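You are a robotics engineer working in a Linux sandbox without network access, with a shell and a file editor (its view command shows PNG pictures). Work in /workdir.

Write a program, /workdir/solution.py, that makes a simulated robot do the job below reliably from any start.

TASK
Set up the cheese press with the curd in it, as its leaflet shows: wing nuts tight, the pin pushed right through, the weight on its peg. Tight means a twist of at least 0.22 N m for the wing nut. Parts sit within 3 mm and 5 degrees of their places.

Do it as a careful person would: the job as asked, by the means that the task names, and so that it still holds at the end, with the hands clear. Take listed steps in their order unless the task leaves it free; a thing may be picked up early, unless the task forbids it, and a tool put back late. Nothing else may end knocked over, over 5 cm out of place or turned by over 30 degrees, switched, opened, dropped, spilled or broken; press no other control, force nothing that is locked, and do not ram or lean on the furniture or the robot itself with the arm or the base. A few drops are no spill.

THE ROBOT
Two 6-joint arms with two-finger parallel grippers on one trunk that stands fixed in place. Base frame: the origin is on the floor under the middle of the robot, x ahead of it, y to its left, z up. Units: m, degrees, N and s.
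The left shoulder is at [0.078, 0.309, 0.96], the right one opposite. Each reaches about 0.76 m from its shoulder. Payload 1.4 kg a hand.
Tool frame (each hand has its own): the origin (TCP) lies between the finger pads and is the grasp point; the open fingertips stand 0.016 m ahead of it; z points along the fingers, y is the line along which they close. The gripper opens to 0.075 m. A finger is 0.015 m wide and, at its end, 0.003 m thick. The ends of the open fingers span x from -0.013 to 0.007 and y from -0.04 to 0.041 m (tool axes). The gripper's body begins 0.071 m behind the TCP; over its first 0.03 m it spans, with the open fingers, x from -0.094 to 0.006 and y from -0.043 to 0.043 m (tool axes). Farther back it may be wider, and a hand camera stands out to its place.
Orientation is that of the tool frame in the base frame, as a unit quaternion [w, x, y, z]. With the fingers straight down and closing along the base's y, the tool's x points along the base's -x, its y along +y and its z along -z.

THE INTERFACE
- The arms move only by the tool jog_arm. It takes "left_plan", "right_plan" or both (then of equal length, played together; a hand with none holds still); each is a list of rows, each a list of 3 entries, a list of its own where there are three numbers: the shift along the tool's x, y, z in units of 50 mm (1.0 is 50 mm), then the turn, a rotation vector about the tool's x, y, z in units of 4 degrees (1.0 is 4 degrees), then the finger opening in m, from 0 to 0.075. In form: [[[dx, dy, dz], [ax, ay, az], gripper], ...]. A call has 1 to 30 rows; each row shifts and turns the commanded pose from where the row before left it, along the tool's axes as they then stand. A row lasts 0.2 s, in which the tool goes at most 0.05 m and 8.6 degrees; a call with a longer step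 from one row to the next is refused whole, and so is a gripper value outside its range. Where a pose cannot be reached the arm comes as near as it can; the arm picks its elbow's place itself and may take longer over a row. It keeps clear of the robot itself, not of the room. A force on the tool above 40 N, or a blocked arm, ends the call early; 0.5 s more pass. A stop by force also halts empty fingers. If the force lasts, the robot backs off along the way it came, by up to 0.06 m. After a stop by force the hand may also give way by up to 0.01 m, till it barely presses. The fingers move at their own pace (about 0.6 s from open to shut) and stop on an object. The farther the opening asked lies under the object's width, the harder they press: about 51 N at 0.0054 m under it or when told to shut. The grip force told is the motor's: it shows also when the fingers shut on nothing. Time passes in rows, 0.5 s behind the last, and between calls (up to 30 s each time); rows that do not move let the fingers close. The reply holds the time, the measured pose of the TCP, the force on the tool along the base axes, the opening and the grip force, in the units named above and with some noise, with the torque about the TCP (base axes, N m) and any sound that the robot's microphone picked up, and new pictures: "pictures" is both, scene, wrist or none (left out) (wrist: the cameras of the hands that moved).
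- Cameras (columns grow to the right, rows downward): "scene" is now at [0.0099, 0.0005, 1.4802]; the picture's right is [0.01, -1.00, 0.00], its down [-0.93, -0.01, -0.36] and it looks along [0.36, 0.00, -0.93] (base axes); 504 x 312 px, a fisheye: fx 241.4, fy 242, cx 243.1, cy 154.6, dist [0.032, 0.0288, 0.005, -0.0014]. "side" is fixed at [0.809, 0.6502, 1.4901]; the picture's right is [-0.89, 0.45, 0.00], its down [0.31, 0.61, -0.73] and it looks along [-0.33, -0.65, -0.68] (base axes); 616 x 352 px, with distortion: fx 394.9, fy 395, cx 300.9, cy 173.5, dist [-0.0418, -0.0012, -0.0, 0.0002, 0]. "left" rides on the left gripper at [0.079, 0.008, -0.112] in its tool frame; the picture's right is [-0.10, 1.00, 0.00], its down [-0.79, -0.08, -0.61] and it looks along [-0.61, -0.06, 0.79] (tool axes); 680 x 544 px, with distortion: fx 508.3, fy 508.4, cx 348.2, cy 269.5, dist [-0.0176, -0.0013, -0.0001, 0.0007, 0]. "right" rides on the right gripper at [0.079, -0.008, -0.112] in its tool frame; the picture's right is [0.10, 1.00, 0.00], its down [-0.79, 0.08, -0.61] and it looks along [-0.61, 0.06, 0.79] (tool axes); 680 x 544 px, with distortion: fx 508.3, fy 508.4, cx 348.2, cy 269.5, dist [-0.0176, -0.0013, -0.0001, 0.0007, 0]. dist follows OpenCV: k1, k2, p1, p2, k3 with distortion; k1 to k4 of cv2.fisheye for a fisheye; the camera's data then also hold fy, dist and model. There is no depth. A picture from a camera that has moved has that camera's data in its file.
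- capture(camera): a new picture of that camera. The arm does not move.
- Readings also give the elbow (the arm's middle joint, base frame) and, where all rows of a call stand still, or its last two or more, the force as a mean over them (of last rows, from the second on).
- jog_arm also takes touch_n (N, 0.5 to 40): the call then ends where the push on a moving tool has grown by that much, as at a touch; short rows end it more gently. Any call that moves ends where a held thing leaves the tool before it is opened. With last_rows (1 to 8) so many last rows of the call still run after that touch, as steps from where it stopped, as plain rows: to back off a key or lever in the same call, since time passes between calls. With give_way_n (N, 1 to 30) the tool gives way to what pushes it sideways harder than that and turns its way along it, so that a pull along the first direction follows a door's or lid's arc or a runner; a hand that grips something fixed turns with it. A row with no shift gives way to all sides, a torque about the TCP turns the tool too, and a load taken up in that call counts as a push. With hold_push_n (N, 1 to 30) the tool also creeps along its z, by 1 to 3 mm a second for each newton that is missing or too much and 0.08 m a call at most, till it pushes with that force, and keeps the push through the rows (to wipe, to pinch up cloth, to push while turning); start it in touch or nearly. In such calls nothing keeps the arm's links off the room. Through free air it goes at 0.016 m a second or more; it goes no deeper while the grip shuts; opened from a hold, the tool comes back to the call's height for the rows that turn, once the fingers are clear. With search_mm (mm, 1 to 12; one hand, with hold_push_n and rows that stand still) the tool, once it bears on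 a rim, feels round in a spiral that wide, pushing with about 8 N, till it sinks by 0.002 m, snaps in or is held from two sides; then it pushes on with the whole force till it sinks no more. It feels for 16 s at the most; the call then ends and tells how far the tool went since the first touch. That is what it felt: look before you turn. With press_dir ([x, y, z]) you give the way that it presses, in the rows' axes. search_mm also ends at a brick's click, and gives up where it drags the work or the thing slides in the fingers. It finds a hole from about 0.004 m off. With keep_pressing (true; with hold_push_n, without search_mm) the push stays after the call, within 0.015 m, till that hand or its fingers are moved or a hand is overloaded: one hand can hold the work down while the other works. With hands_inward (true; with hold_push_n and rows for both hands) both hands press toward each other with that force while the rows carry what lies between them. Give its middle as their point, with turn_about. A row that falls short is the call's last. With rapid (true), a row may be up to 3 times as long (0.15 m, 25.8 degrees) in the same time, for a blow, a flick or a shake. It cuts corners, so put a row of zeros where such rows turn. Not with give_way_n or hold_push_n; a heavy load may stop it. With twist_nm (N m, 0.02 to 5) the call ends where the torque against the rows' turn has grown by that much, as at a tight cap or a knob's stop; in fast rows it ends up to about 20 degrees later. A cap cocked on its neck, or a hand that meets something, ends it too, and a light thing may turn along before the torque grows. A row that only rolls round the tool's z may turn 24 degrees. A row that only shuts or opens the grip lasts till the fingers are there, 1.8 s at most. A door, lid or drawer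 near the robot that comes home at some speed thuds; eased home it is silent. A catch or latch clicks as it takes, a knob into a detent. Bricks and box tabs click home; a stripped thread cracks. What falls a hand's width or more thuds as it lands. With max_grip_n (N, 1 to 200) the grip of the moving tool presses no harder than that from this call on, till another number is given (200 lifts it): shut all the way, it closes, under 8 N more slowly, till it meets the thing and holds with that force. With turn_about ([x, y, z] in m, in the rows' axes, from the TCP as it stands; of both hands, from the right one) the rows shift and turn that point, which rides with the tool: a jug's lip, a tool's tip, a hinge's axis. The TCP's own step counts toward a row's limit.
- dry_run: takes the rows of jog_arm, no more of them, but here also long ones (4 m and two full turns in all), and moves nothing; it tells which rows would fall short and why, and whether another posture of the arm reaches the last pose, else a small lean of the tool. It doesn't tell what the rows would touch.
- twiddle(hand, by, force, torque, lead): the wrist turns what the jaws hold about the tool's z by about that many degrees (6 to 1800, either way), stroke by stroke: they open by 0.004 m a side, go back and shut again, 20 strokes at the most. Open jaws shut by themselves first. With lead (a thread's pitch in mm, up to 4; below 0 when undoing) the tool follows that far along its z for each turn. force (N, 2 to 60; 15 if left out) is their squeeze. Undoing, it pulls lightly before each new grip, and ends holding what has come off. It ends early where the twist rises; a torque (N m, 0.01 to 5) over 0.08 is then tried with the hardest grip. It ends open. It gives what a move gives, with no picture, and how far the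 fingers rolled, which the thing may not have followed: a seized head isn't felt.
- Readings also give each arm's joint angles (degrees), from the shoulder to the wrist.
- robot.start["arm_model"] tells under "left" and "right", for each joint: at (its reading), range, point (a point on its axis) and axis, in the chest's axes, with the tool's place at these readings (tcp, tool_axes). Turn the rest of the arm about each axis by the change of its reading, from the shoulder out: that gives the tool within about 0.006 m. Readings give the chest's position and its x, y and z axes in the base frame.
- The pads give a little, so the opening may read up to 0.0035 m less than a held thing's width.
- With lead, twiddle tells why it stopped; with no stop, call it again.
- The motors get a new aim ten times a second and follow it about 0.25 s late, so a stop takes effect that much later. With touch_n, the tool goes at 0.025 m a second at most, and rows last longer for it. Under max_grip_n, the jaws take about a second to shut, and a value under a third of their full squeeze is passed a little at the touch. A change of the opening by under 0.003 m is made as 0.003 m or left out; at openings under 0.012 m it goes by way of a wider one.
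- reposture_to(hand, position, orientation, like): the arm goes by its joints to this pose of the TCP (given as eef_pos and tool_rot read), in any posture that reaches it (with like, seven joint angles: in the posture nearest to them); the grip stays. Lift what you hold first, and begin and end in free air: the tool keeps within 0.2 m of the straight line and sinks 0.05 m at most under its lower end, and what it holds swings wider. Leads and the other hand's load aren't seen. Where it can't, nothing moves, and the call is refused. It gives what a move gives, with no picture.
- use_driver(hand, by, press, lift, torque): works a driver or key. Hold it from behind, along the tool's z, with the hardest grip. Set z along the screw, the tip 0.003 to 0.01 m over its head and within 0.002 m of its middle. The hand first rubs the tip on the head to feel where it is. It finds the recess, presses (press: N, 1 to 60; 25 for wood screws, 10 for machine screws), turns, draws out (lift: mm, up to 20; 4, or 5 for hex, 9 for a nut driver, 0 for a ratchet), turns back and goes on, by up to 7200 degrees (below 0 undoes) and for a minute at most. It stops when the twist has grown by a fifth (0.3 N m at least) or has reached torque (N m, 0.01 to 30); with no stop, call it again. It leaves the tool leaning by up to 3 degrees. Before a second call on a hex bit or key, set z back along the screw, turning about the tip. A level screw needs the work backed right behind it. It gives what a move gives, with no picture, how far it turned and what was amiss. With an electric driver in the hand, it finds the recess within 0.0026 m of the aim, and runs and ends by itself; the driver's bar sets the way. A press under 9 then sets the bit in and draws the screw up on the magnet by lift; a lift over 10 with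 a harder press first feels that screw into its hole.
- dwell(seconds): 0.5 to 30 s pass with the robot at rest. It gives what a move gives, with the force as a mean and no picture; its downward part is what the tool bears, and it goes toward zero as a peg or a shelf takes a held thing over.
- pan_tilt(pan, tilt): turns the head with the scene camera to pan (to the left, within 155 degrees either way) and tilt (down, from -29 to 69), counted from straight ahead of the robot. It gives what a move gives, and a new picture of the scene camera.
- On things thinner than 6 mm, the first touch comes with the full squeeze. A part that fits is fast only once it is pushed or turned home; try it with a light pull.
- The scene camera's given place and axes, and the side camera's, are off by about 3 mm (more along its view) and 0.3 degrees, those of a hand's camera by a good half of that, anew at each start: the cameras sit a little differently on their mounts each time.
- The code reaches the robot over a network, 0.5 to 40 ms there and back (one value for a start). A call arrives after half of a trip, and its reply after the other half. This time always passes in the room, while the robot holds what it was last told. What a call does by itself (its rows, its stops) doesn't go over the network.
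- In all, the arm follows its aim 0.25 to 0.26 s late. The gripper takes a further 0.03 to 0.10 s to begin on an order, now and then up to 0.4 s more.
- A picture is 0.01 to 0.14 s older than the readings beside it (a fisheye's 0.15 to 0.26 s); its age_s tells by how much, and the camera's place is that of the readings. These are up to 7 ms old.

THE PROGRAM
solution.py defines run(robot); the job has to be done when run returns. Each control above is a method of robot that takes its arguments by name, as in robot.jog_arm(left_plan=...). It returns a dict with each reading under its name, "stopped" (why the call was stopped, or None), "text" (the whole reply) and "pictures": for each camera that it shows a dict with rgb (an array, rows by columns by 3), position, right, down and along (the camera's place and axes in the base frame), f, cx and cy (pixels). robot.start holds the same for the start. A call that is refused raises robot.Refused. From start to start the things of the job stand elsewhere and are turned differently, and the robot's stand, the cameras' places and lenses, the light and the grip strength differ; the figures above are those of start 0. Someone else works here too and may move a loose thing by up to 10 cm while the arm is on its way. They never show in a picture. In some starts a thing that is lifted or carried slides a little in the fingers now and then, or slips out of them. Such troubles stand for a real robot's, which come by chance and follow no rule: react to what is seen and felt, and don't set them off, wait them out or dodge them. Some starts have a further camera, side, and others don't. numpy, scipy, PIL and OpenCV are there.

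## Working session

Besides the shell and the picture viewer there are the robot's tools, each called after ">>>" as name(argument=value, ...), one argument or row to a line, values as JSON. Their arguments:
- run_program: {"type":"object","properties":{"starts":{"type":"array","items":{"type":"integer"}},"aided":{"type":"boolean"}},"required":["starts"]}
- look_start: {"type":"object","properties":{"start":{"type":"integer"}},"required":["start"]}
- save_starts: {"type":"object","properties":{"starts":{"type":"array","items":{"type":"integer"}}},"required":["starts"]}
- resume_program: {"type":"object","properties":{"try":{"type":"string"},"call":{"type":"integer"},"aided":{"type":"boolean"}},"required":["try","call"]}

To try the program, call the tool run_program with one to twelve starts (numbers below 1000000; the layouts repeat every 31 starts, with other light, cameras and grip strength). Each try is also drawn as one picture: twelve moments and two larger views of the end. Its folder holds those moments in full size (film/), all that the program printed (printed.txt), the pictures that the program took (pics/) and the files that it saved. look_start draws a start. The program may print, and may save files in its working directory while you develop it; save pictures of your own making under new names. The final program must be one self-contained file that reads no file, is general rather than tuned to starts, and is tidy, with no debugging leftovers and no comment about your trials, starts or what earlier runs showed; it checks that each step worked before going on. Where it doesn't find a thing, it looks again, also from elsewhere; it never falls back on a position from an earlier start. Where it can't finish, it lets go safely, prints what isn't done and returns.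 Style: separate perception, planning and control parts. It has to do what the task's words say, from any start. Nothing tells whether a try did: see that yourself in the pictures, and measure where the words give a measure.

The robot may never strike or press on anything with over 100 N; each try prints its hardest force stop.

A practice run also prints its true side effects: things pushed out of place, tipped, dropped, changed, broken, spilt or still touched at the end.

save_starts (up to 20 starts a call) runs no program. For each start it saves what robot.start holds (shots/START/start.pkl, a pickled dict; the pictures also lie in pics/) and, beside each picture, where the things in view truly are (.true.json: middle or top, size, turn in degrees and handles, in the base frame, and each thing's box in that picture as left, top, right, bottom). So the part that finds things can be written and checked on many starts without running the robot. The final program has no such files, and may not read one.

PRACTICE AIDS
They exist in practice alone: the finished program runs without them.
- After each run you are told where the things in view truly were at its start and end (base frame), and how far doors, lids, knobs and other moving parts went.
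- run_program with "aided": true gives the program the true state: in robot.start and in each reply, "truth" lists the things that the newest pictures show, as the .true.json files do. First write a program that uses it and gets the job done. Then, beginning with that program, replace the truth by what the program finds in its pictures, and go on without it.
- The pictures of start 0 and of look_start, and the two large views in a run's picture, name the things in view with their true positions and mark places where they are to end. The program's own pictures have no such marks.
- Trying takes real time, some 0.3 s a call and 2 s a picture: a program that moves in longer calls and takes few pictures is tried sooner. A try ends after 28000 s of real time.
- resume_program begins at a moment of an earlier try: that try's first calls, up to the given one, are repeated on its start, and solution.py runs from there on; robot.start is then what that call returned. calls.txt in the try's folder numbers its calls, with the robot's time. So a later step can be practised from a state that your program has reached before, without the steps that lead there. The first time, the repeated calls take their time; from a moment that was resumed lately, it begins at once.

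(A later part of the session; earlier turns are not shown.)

View /workdir/tmp/a.png

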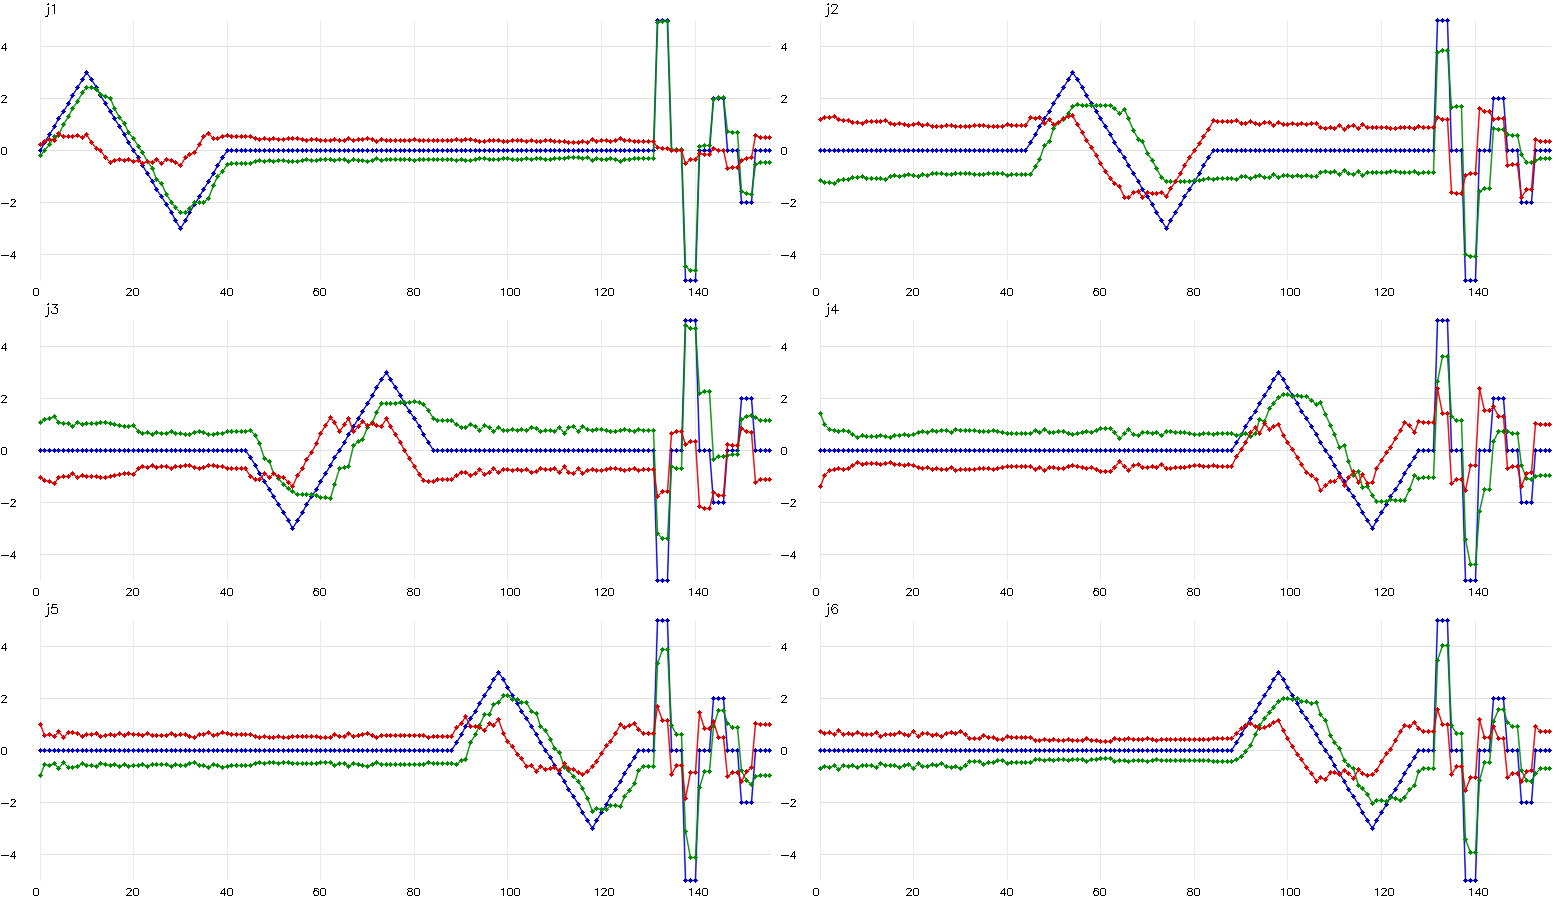

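```bash
cd /workdir; cat > dev/x_ctl.py <<'E'

import pickle, time
def run(robot):
    rig = Rig(robot); rng = np.random.default_rng(0); h = 'left'; a = rig.arms[h]; out = []; pics = []
    PARK = np.array([20, 2, 98, 75, 90, 0]) * DEG
    rig.travel(rig.arms['right'], [PARK])
    def cmd(seq, still=1, **k):
        rows = []
        for q in seq: rows += a.rows_to(q, 1)
        return rig.send(a, rows + a.still(still), **k)
    def state(): return {h: (b.posture.read.copy(), b.heading.copy(), b.gap) for h, b in rig.arms.items()}
    P = [a.chain.solve(pose_of(tool_axes(y * DEG, p * DEG), t)) for t, y, p in (([0.42, 0.12, 0.95], -25, 15), ([0.52, -0.03, 0.96], -10, 32))]
    play = np.array([0.42, 1.35, 1.15, 1.0, 0.8, 0.9]) * DEG
    def dither(q, amp, n, hold, end):
        s = np.array([1, 1, -1, 1, 1, 1])
        return [q + s * play * f * (-1) ** i for i, f in enumerate(np.linspace(amp, end, n)) for _ in range(hold)] + [q]
    cmd([P[0]]); cmd(dither(P[0], 2, 10, 2, 0.5)); out.append(('before', a.command.copy(), a.posture.read.copy()))
    r = cmd([P[0] + np.array([3, -3, 0, 0, 0, 0]) * DEG], touch_n=0.5); print(r, rig.reading['text'][:330])
    cmd([P[0]]); cmd(dither(P[0], 2, 10, 2, 0.5)); out.append(('after', a.command.copy(), a.posture.read.copy()))
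    for pi, q0 in enumerate(P):
        for var in ((2, 10, 2, 0.5), (1.5, 6, 2, 0.6), (3, 10, 1, 1), (2, 8, 1, 0.8), (4, 16, 1, 0.8)):
            for k in range(6):
                q = q0 + rng.uniform(-1, 1, 6) * DEG
                cmd(dither(q, *var), 0); out.append(((pi, var), a.command.copy(), a.posture.read.copy()))
    q0 = P[0]
    for j in (0, 3, 4, 5, 2):
        cmd([q0]); cmd(dither(q0, 2, 10, 2, 0.5))
        amp = play[j] + 0.9 * DEG
        for v in np.r_[0.5, np.linspace(1, -1, 9), np.linspace(-1, 1, 9)[1:], 0]:
            cmd([q0 + np.eye(6)[j] * v * amp], 2)
            pics.append((j, a.command.copy(), robot.capture(camera=h)['pictures'][h], state()))
    pickle.dump((robot.start, out, pics), open('ctl.pkl', 'wb'))
E
./build.sh dev/x_ctl.py; cd tmp; python3 -c "
import sys; sys.path[:0]=['../dev','..']
import fake,solution
solution.run(fake.Fake(4))"
```

```text
True 
numpy/linalg/_linalg.py:2431: RuntimeWarning: invalid value encountered in det
  r = _umath_linalg.det(a, signature=signature)
Traceback (most recent call last):
  File "<string>", line 4, in <module>
    solution.run(fake.Fake(4))
    ~~~~~~~~~~~~^^^^^^^^^^^^^^
  File "/workdir/tmp/../solution.py", line 985, in run
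    cmd(dither(q, *var), 0); out.append(((pi, var), a.command.copy(), a.posture.read.copy()))
    ~~~^^^^^^^^^^^^^^^^^^^^
  File "/workdir/tmp/../solution.py", line 970, in cmd
    for q in seq: rows += a.rows_to(q, 1)
                          ~~~~~~~~~^^^^^^
  File "/workdir/tmp/../solution.py", line 881, in rows_to
    shifts, turns = steps[:, :3, 3], rotation_vector(steps)
                                     ~~~~~~~~~~~~~~~^^^^^^^
  File "/workdir/tmp/../solution.py", line 42, in rotation_vector
    return Rotation.from_matrix(matrix[..., :3, :3]).as_rotvec()
           ~~~~~~~~~~~~~~~~~~~~^^^^^^^^^^^^^^^^^^^^^
  File "scipy/spatial/transform/_rotation.pyx", line 1159, in scipy.spatial.transform._rotation.Rotation.from_matrix
numpy.linalg.LinAlgError: SVD did not converge
```

>>> run_program(
  starts=[5,16],
)

```text
start 5: the program crashed; ended at 126 s after 36 calls; force stops 0; side effects: none; picture: runs/011_start5/film.png
truly, at the start (base frame, m): cheese press base middle [0.505, -0.026, 0.817], turned -123.0 degrees; whey dish middle [0.668, 0.343, 0.759], turned -70.0 degrees; cheese mould middle [0.578, 0.194, 0.776], turned 78.0 degrees; cheese curd middle [0.491, 0.39, 0.77], turned -85.0 degrees; round follower middle [0.458, 0.283, 0.763], turned 81.0 degrees; press pillar middle [0.421, 0.355, 0.796], turned -148.0 degrees; press pillar middle [0.332, 0.361, 0.786], turned -129.0 degrees; press bridge middle [0.536, -0.38, 0.78], turned -92.0 degrees; press plunger middle [0.35, 0.263, 0.779], turned -159.0 degrees; press lever middle [0.601, -0.406, 0.769], turned 90.0 degrees; pivot pin middle [0.394, -0.317, 0.758], turned 123.0 degrees; iron weight middle [0.343, -0.43, 0.764], turned 99.0 degrees; wing nut middle [0.46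, -0.287, 0.759], turned -92.0 degrees; wing nut middle [0.462, -0.42, 0.759], turned -89.0 degrees; lever board middle [0.501, -0.378, 0.745], turned -92.0 degrees; curd board middle [0.501, 0.305, 0.753], turned -95.0 degrees
truly, at the end (base frame, m): cheese press base middle [0.505, -0.026, 0.817], turned -123.0 degrees; whey dish middle [0.668, 0.343, 0.759], turned -70.0 degrees; cheese mould middle [0.578, 0.194, 0.776], turned 78.0 degrees; cheese curd middle [0.491, 0.39, 0.77], turned -85.0 degrees; round follower middle [0.458, 0.283, 0.763], turned 81.0 degrees; press pillar middle [0.421, 0.355, 0.796], turned -148.0 degrees; press pillar middle [0.332, 0.361, 0.786], turned -129.0 degrees; press bridge middle [0.536, -0.38, 0.78], turned -92.0 degrees; press plunger middle [0.35, 0.263, 0.779], turned -159.0 degrees; press lever middle [0.601, -0.406, 0.769], turned 90.0 degrees; pivot pin middle [0.394, -0.317, 0.758], turned 123.0 degrees; iron weight middle [0.343, -0.43, 0.764], turned 99.0 degrees; wing nut middle [0.46, -0.287, 0.759], turned -92.0 degrees; wing nut middle [0.462, -0.42, 0.759], turned -89.0 degrees; curd board middle [0.501, 0.305, 0.753], turned -95.0 degrees; lever board middle [0.501, -0.378, 0.745], turned -92.0 degrees
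False t: 9.8
left_eef_pos: [0.4197, 0.1206, 0.9488]
left_tool_rot: [0.126, 0.213, 0.968, -0.027]
left_wrist_force: [0.4, 1.3, -0.2]
left_wrist_torque: [0.01, -0.02, 0.01]
left_finger_gap: 0.075
left_gripper_force: 0.1
left_joint angles: [26.5, 24.9, 0.0, 80.6, 59.8, 90.5, 1.6]
left_elbow: [0.177, 0.241, 1.1999]
right_eef_pos: [0.3022,
  r = _umath_linalg.det(a, signature=signature)
Traceback (most recent call last):
  File "solution.py", line 985, in run
    cmd(dither(q, *var), 0); out.append(((pi, var), a.command.copy(), a.posture.read.copy()))
    ~~~^^^^^^^^^^^^^^^^^^^^
  File "solution.py", line 970, in cmd
    for q in seq: rows += a.rows_to(q, 1)
                          ~~~~~~~~~^^^^^^
  File "solution.py", line 881, in rows_to
    shifts, turns = steps[:, :3, 3], rotation_vector(steps)
                                     ~~~~~~~~~~~~~~~^^^^^^^
  File "solution.py", line 42, in rotation_vector
    return Rotation.from_matrix(matrix[..., :3, :3]).as_rotvec()
           ~~~~~~~~~~~~~~~~~~~~^^^^^^^^^^^^^^^^^^^^^
  File "scipy/spatial/transform/_rotation.pyx", line 1159, in scipy.spatial.transform._rotation.Rotation.from_matrix
numpy.linalg.LinAlgError: SVD did not converge

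start 16: the program crashed; ended at 126 s after 36 calls; force stops 0; side effects: none; picture: runs/011_start16/film.png
truly, at the start (base frame, m): cheese press base middle [0.448, -0.04, 0.817], turned 109.0 degrees; whey dish middle [0.651, 0.394, 0.759], turned 111.0 degrees; cheese mould middle [0.64, 0.165, 0.776], turned 127.0 degrees; cheese curd middle [0.411, 0.346, 0.77], turned 75.0 degrees; round follower middle [0.464, 0.208, 0.763], turned -67.0 degrees; press pillar middle [0.566, 0.293, 0.796], turned 35.0 degrees; press pillar middle [0.37, 0.24, 0.796], turned -118.0 degrees; press bridge middle [0.538, -0.5, 0.776], turned 2.0 degrees; press plunger middle [0.332, 0.389, 0.769], turned -139.0 degrees; press lever middle [0.655, -0.216, 0.769], turned -127.0 degrees; pivot pin middle [0.341, -0.383, 0.758], turned 104.0 degrees; iron weight middle [0.377, -0.477, 0.764], turned 71.0 degrees; wing nut middle [0.469, -0.256, 0.759], turned 95.0 degrees; wing nut middle [0.455, -0.387, 0.759], turned 98.0 degrees; curd board middle [0.506, 0.276, 0.753], turned -87.0 degrees; lever board middle [0.495, -0.35, 0.745], turned -90.0 degrees
truly, at the end (base frame, m): cheese press base middle [0.448, -0.04, 0.817], turned 109.0 degrees; whey dish middle [0.651, 0.394, 0.759], turned 111.0 degrees; cheese mould middle [0.64, 0.165, 0.776], turned 127.0 degrees; cheese curd middle [0.411, 0.346, 0.77], turned 75.0 degrees; round follower middle [0.464, 0.208, 0.763], turned -67.0 degrees; press pillar middle [0.566, 0.293, 0.796], turned 35.0 degrees; press pillar middle [0.37, 0.24, 0.796], turned -118.0 degrees; press bridge middle [0.538, -0.5, 0.776], turned 2.0 degrees; press plunger middle [0.332, 0.389, 0.769], turned -139.0 degrees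; press lever middle [0.655, -0.216, 0.769], turned -127.0 degrees; pivot pin middle [0.341, -0.383, 0.758], turned 104.0 degrees; iron weight middle [0.377, -0.477, 0.764], turned 71.0 degrees; wing nut middle [0.469, -0.256, 0.759], turned 95.0 degrees; wing nut middle [0.455, -0.387, 0.759], turned 98.0 degrees; curd board middle [0.506, 0.276, 0.753], turned -87.0 degrees; lever board middle [0.495, -0.35, 0.745], turned -90.0 degrees
False t: 10.8
left_eef_pos: [0.4191, 0.1197, 0.9451]
left_tool_rot: [0.122, 0.216, 0.968, -0.025]
left_wrist_force: [0.1, 0.5, 0.2]
left_wrist_torque: [-0.01, -0.01, 0.0]
left_finger_gap: 0.075
left_gripper_force: 0.1
left_joint angles: [26.7, 25.4, 0.0, 80.7, 59.7, 90.5, 1.5]
left_elbow: [0.179, 0.24, 1.1992]
right_eef_pos: [0.3005, 
  r = _umath_linalg.det(a, signature=signature)
Traceback (most recent call last):
  File "solution.py", line 985, in run
    cmd(dither(q, *var), 0); out.append(((pi, var), a.command.copy(), a.posture.read.copy()))
    ~~~^^^^^^^^^^^^^^^^^^^^
  File "solution.py", line 970, in cmd
    for q in seq: rows += a.rows_to(q, 1)
                          ~~~~~~~~~^^^^^^
  File "solution.py", line 881, in rows_to
    shifts, turns = steps[:, :3, 3], rotation_vector(steps)
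                                     ~~~~~~~~~~~~~~~^^^^^^^
  File "solution.py", line 42, in rotation_vector
    return Rotation.from_matrix(matrix[..., :3, :3]).as_rotvec()
           ~~~~~~~~~~~~~~~~~~~~^^^^^^^^^^^^^^^^^^^^^
  File "scipy/spatial/transform/_rotation.pyx", line 1159, in scipy.spatial.transform._rotation.Rotation.from_matrix
numpy.linalg.LinAlgError: SVD did not converge
```

```bash
cd /workdir; sed -i 's/(\[0.52, -0.03, 0.96\], -10, 32)/([0.50, -0.02, 0.95], -30, 30)/; s/; print(r, rig.reading\[.text.\]\[:330\])//' dev/x_ctl.py; ./build.sh dev/x_ctl.py; cd tmp; python3 -c "
import sys; sys.path[:0]=['../dev','..']
import fake,solution
solution.run(fake.Fake(4)); print('ok')"
```

```text
ok
```

```bash
cd /workdir && ls && wc -l src/*.py dev/*.py && cat dev/x_ctl.py && cat src/70_rig.py
```

```text
build.sh
dev
pics
runs
shots
solution.py
src
start0
tmp
   240 src/00_head.py
    73 src/10_parts.py
    79 src/15_chain.py
   115 src/20_frames.py
   189 src/22_view.py
   132 src/50_space.py
   133 src/70_rig.py
    24 dev/fake.py
   961 dev/lib.py
    18 dev/plot.py
    33 dev/viz.py
    32 dev/x_ctl.py
    35 dev/x_survey.py
   150 dev/xlib.py
  2214 total

import pickle, time
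def run(robot):
    rig = Rig(robot); rng = np.random.default_rng(0); h = 'left'; a = rig.arms[h]; out = []; pics = []
    PARK = np.array([20, 2, 98, 75, 90, 0]) * DEG
    rig.travel(rig.arms['right'], [PARK])
    def cmd(seq, still=1, **k):
        rows = []
        for q in seq: rows += a.rows_to(q, 1)
        return rig.send(a, rows + a.still(still), **k)
    def state(): return {h: (b.posture.read.copy(), b.heading.copy(), b.gap) for h, b in rig.arms.items()}
    P = [a.chain.solve(pose_of(tool_axes(y * DEG, p * DEG), t)) for t, y, p in (([0.42, 0.12, 0.95], -25, 15), ([0.50, -0.02, 0.95], -30, 30))]
    play = np.array([0.42, 1.35, 1.15, 1.0, 0.8, 0.9]) * DEG
    def dither(q, amp, n, hold, end):
        s = np.array([1, 1, -1, 1, 1, 1])
        return [q + s * play * f * (-1) ** i for i, f in enumerate(np.linspace(amp, end, n)) for _ in range(hold)] + [q]
    cmd([P[0]]); cmd(dither(P[0], 2, 10, 2, 0.5)); out.append(('before', a.command.copy(), a.posture.read.copy()))
    r = cmd([P[0] + np.array([3, -3, 0, 0, 0, 0]) * DEG], touch_n=0.5)
    cmd([P[0]]); cmd(dither(P[0], 2, 10, 2, 0.5)); out.append(('after', a.command.copy(), a.posture.read.copy()))
    for pi, q0 in enumerate(P):
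        for var in ((2, 10, 2, 0.5), (1.5, 6, 2, 0.6), (3, 10, 1, 1), (2, 8, 1, 0.8), (4, 16, 1, 0.8)):
            for k in range(6):
                q = q0 + rng.uniform(-1, 1, 6) * DEG
                cmd(dither(q, *var), 0); out.append(((pi, var), a.command.copy(), a.posture.read.copy()))
    q0 = P[0]
    for j in (0, 3, 4, 5, 2):
        cmd([q0]); cmd(dither(q0, 2, 10, 2, 0.5))
        amp = play[j] + 0.9 * DEG
        for v in np.r_[0.5, np.linspace(1, -1, 9), np.linspace(-1, 1, 9)[1:], 0]:
            cmd([q0 + np.eye(6)[j] * v * amp], 2)
            pics.append((j, a.command.copy(), robot.capture(camera=h)['pictures'][h], state()))
    pickle.dump((robot.start, out, pics), open('ctl.pkl', 'wb'))

# ======================================================================================
# Control
# ======================================================================================

class Arm:
    """Turns wanted joint angles into rows. Friction keeps each joint behind its command, so the
    command is led by that much, on the side that the joint is heading for."""

    STIFFNESS = np.array([80, 80, 80, 10, 10, 10.0])

    def __init__(self, start, hand):
        self.hand, self.limb = hand, Limb(start, hand)
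        self.chain = self.limb.chain
        self.lead = np.array([0.42, 1.35, 1.15, 1.05, 0.85, 0.95]) * DEG
        self.droop, self.heading, self.extra = np.zeros(6), np.zeros(6), np.zeros(6)
        self.opening, self.posture = WIDE_OPEN, None
        self.note(start)
        self.rest_command()

    def note(self, reading):
        read = self.chain.solve(read_tool(reading, self.hand))
        told = np.array(reading[self.hand + "_joint angles"])[Chain.JOINTS] * DEG
        read = read if np.abs(read - told).max() < DEG else told
        last, self.gap = self.posture, reading[self.hand + "_finger_gap"]
        self.posture = Posture(self.limb, read, self.heading, self.gap)
        if last:
            self.posture.error.value = last.error.value * np.exp(-effort(last.read, read) / 1.5)

    def rest_command(self):
        """After a stop the robot's command is where the arm stands."""
        self.command = self.posture.read.copy()
        self.command_pose = self.chain.tool(self.command)
        self.extra = np.zeros(6)

    def joints(self):
        return self.posture.joints()

    def tool(self):
        return self.posture.pose()

    def push_lead(self, joints, force, at, torque=(0, 0, 0)):
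        """The extra lead with which the arm exerts a force at a point, and a torque."""
        return self.chain.screws(joints).T @ np.r_[force, np.cross(at, force) + torque] / self.STIFFNESS

    def rows_to(self, command, pace):
        """Rows from the present command to a new one."""
        count = 1
        while True:
            poses = self.chain.tool(np.linspace(self.command, command, count + 1))
            poses[0] = self.command_pose
            steps = inverse(poses[:-1]) @ poses[1:]
            shifts, turns = steps[:, :3, 3], rotation_vector(steps)
            size = max(norm(shifts).max() / 0.048, norm(turns).max() / (8.3 * DEG)) / pace
            if size <= 1:
                break
            count = max(count + 1, int(count * size))
        self.command, self.command_pose = command, poses[-1]
        return [[(s / 0.05).tolist(), (t / (4 * DEG)).tolist(), self.opening] for s, t in zip(shifts, turns)]

    def rows_along(self, path, extra, pace):
        """Rows through true joint angles; extra is added to the lead."""
        rows, reached = [], self.joints()
        for joints in path:
            moving = np.abs(joints - reached) > 0.025 * DEG
            heading = np.where(moving, np.sign(joints - reached), self.heading)
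            for goal in ([reached] if np.any(heading != self.heading) and pace < 1 else []) + [joints]:
                goal = np.where(moving, goal, reached)
                self.aim = goal - self.limb.bend(goal, heading) - self.posture.error.value
                command = self.aim + self.lead * heading + self.droop + extra
                rows += self.rows_to(command.clip(*(self.chain.limits + [0.01, -0.01]).T), 1)
            reached, self.heading, self.extra = goal, heading, extra
        return rows

    def learn(self, moved):
        """After a free move, what a joint still lags goes into its droop and lead."""
        lag = np.clip(self.aim - self.posture.read, -2 * DEG, 2 * DEG) * moved
        self.droop = self.droop + 0.85 * lag
        self.lead = np.clip(self.lead + 0.15 * lag * self.heading, 0.1 * DEG, 2.2 * DEG)

    def still(self, count):
        return [[[0, 0, 0], [0, 0, 0], self.opening]] * count


class Rig:
    """The robot's calls, with the latest readings kept in the arms."""

    def __init__(self, robot):
        self.robot, self.reading = robot, robot.start
        self.arms = {hand: Arm(robot.start, hand) for hand in HANDS}
        self.head = None

    def postures(self):
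        return {hand: arm.posture for hand, arm in self.arms.items()}

    def note(self, reading):
        self.reading = reading
        for arm in self.arms.values():
            arm.note(reading)

    def send(self, arm, rows, **options):
        """Plays the rows; False if the robot ended them early."""
        for first in range(0, len(rows), 30):
            self.note(self.robot.jog_arm(**{arm.hand + "_plan": rows[first:first + 30]}, pictures="none", **options))
            if self.reading["stopped"] or "out of reach" in self.reading["text"]:
                arm.rest_command()
                return False
        return True

    def follow(self, arm, path, pace=1.0, extra=np.zeros(6), free=True, **options):
        """Moves through true joint angles. A free move meets nothing, so its lag can be learnt from."""
        before = arm.joints()
        done = self.send(arm, arm.rows_along(path, extra, pace) + arm.still(1), **options)
        if done and free:
            arm.learn(np.ptp(np.vstack([before, path]), axis=0) > 0.025 * DEG)
        return done

    def travel(self, arm, stops):
        """A long move, which slows down at its end."""
        last = stops[-2] if len(stops) > 1 else arm.joints()
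        ease = min(0.5, 0.04 / (effort(last, stops[-1]) + 1e-9))
        return self.follow(arm, [*stops[:-1], stops[-1] + (last - stops[-1]) * ease, stops[-1]])

    def look(self, hand):
        picture = self.robot.capture(camera=hand)["pictures"][hand]
        return View(picture, self.arms[hand].limb.camera, self.postures())

    def look_from_head(self, pan=0, tilt=62):
        self.note(self.robot.pan_tilt(pan=pan, tilt=tilt))
        self.note(self.robot.dwell(seconds=0.5))
        picture = self.robot.capture(camera="scene")["pictures"]["scene"]
        return View(picture, Frame(read_camera(picture), spread_of(4, 0.35)), self.postures())
```

>>> run_program(
  starts=[5,16],
)

```text
start 5: the program ran to its end; ended at 378 s after 266 calls; force stops 0; side effects: none; picture: runs/012_start5/film.png
truly, at the start (base frame, m): cheese press base middle [0.505, -0.026, 0.817], turned -123.0 degrees; whey dish middle [0.668, 0.343, 0.759], turned -70.0 degrees; cheese mould middle [0.578, 0.194, 0.776], turned 78.0 degrees; cheese curd middle [0.491, 0.39, 0.77], turned -85.0 degrees; round follower middle [0.458, 0.283, 0.763], turned 81.0 degrees; press pillar middle [0.421, 0.355, 0.796], turned -148.0 degrees; press pillar middle [0.332, 0.361, 0.786], turned -129.0 degrees; press bridge middle [0.536, -0.38, 0.78], turned -92.0 degrees; press plunger middle [0.35, 0.263, 0.779], turned -159.0 degrees; press lever middle [0.601, -0.406, 0.769], turned 90.0 degrees; pivot pin middle [0.394, -0.317, 0.758], turned 123.0 degrees; iron weight middle [0.343, -0.43, 0.764], turned 99.0 degrees; wing nut middle [0.46, -0.287, 0.759], turned -92.0 degrees; wing nut middle [0.462, -0.42, 0.759], turned -89.0 degrees; lever board middle [0.501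, -0.378, 0.745], turned -92.0 degrees; curd board middle [0.501, 0.305, 0.753], turned -95.0 degrees
truly, at the end (base frame, m): cheese press base middle [0.505, -0.026, 0.817], turned -123.0 degrees; whey dish middle [0.668, 0.343, 0.759], turned -70.0 degrees; cheese mould middle [0.578, 0.194, 0.776], turned 78.0 degrees; cheese curd middle [0.491, 0.39, 0.77], turned -85.0 degrees; round follower middle [0.458, 0.283, 0.763], turned 81.0 degrees; press pillar middle [0.421, 0.355, 0.796], turned -148.0 degrees; press pillar middle [0.332, 0.361, 0.786], turned -129.0 degrees; press bridge middle [0.536, -0.38, 0.78], turned -92.0 degrees; press plunger middle [0.35, 0.263, 0.779], turned -159.0 degrees; press lever middle [0.601, -0.406, 0.769], turned 90.0 degrees; pivot pin middle [0.394, -0.317, 0.758], turned 123.0 degrees; iron weight middle [0.343, -0.43, 0.764], turned 99.0 degrees; wing nut middle [0.46, -0.287, 0.759], turned -92.0 degrees; wing nut middle [0.462, -0.42, 0.759], turned -89.0 degrees; curd board middle [0.501, 0.305, 0.753], turned -95.0 degrees; lever board middle [0.501, -0.378, 0.745], turned -92.0 degrees

start 16: the program ran to its end; ended at 374 s after 266 calls; force stops 0; side effects: none; picture: runs/012_start16/film.png
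truly, at the start (base frame, m): cheese press base middle [0.448, -0.04, 0.817], turned 109.0 degrees; whey dish middle [0.651, 0.394, 0.759], turned 111.0 degrees; cheese mould middle [0.64, 0.165, 0.776], turned 127.0 degrees; cheese curd middle [0.411, 0.346, 0.77], turned 75.0 degrees; round follower middle [0.464, 0.208, 0.763], turned -67.0 degrees; press pillar middle [0.566, 0.293, 0.796], turned 35.0 degrees; press pillar middle [0.37, 0.24, 0.796], turned -118.0 degrees; press bridge middle [0.538, -0.5, 0.776], turned 2.0 degrees; press plunger middle [0.332, 0.389, 0.769], turned -139.0 degrees; press lever middle [0.655, -0.216, 0.769], turned -127.0 degrees; pivot pin middle [0.341, -0.383, 0.758], turned 104.0 degrees; iron weight middle [0.377, -0.477, 0.764], turned 71.0 degrees; wing nut middle [0.469, -0.256, 0.759], turned 95.0 degrees; wing nut middle [0.455, -0.387, 0.759], turned 98.0 degrees; curd board middle [0.506, 0.276, 0.753], turned -87.0 degrees; lever board middle [0.495, -0.35, 0.745], turned -90.0 degrees
truly, at the end (base frame, m): cheese press base middle [0.448, -0.04, 0.817], turned 109.0 degrees; whey dish middle [0.651, 0.394, 0.759], turned 111.0 degrees; cheese mould middle [0.64, 0.165, 0.776], turned 127.0 degrees; cheese curd middle [0.411, 0.346, 0.77], turned 75.0 degrees; round follower middle [0.464, 0.208, 0.763], turned -67.0 degrees; press pillar middle [0.566, 0.293, 0.796], turned 35.0 degrees; press pillar middle [0.37, 0.24, 0.796], turned -118.0 degrees; press bridge middle [0.538, -0.5, 0.776], turned 2.0 degrees; press plunger middle [0.332, 0.389, 0.769], turned -139.0 degrees; press lever middle [0.655, -0.216, 0.769], turned -127.0 degrees; pivot pin middle [0.341, -0.383, 0.758], turned 104.0 degrees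; iron weight middle [0.377, -0.477, 0.764], turned 71.0 degrees; wing nut middle [0.469, -0.256, 0.759], turned 95.0 degrees; wing nut middle [0.455, -0.387, 0.759], turned 98.0 degrees; curd board middle [0.506, 0.276, 0.753], turned -87.0 degrees; lever board middle [0.495, -0.35, 0.745], turned -90.0 degrees
```

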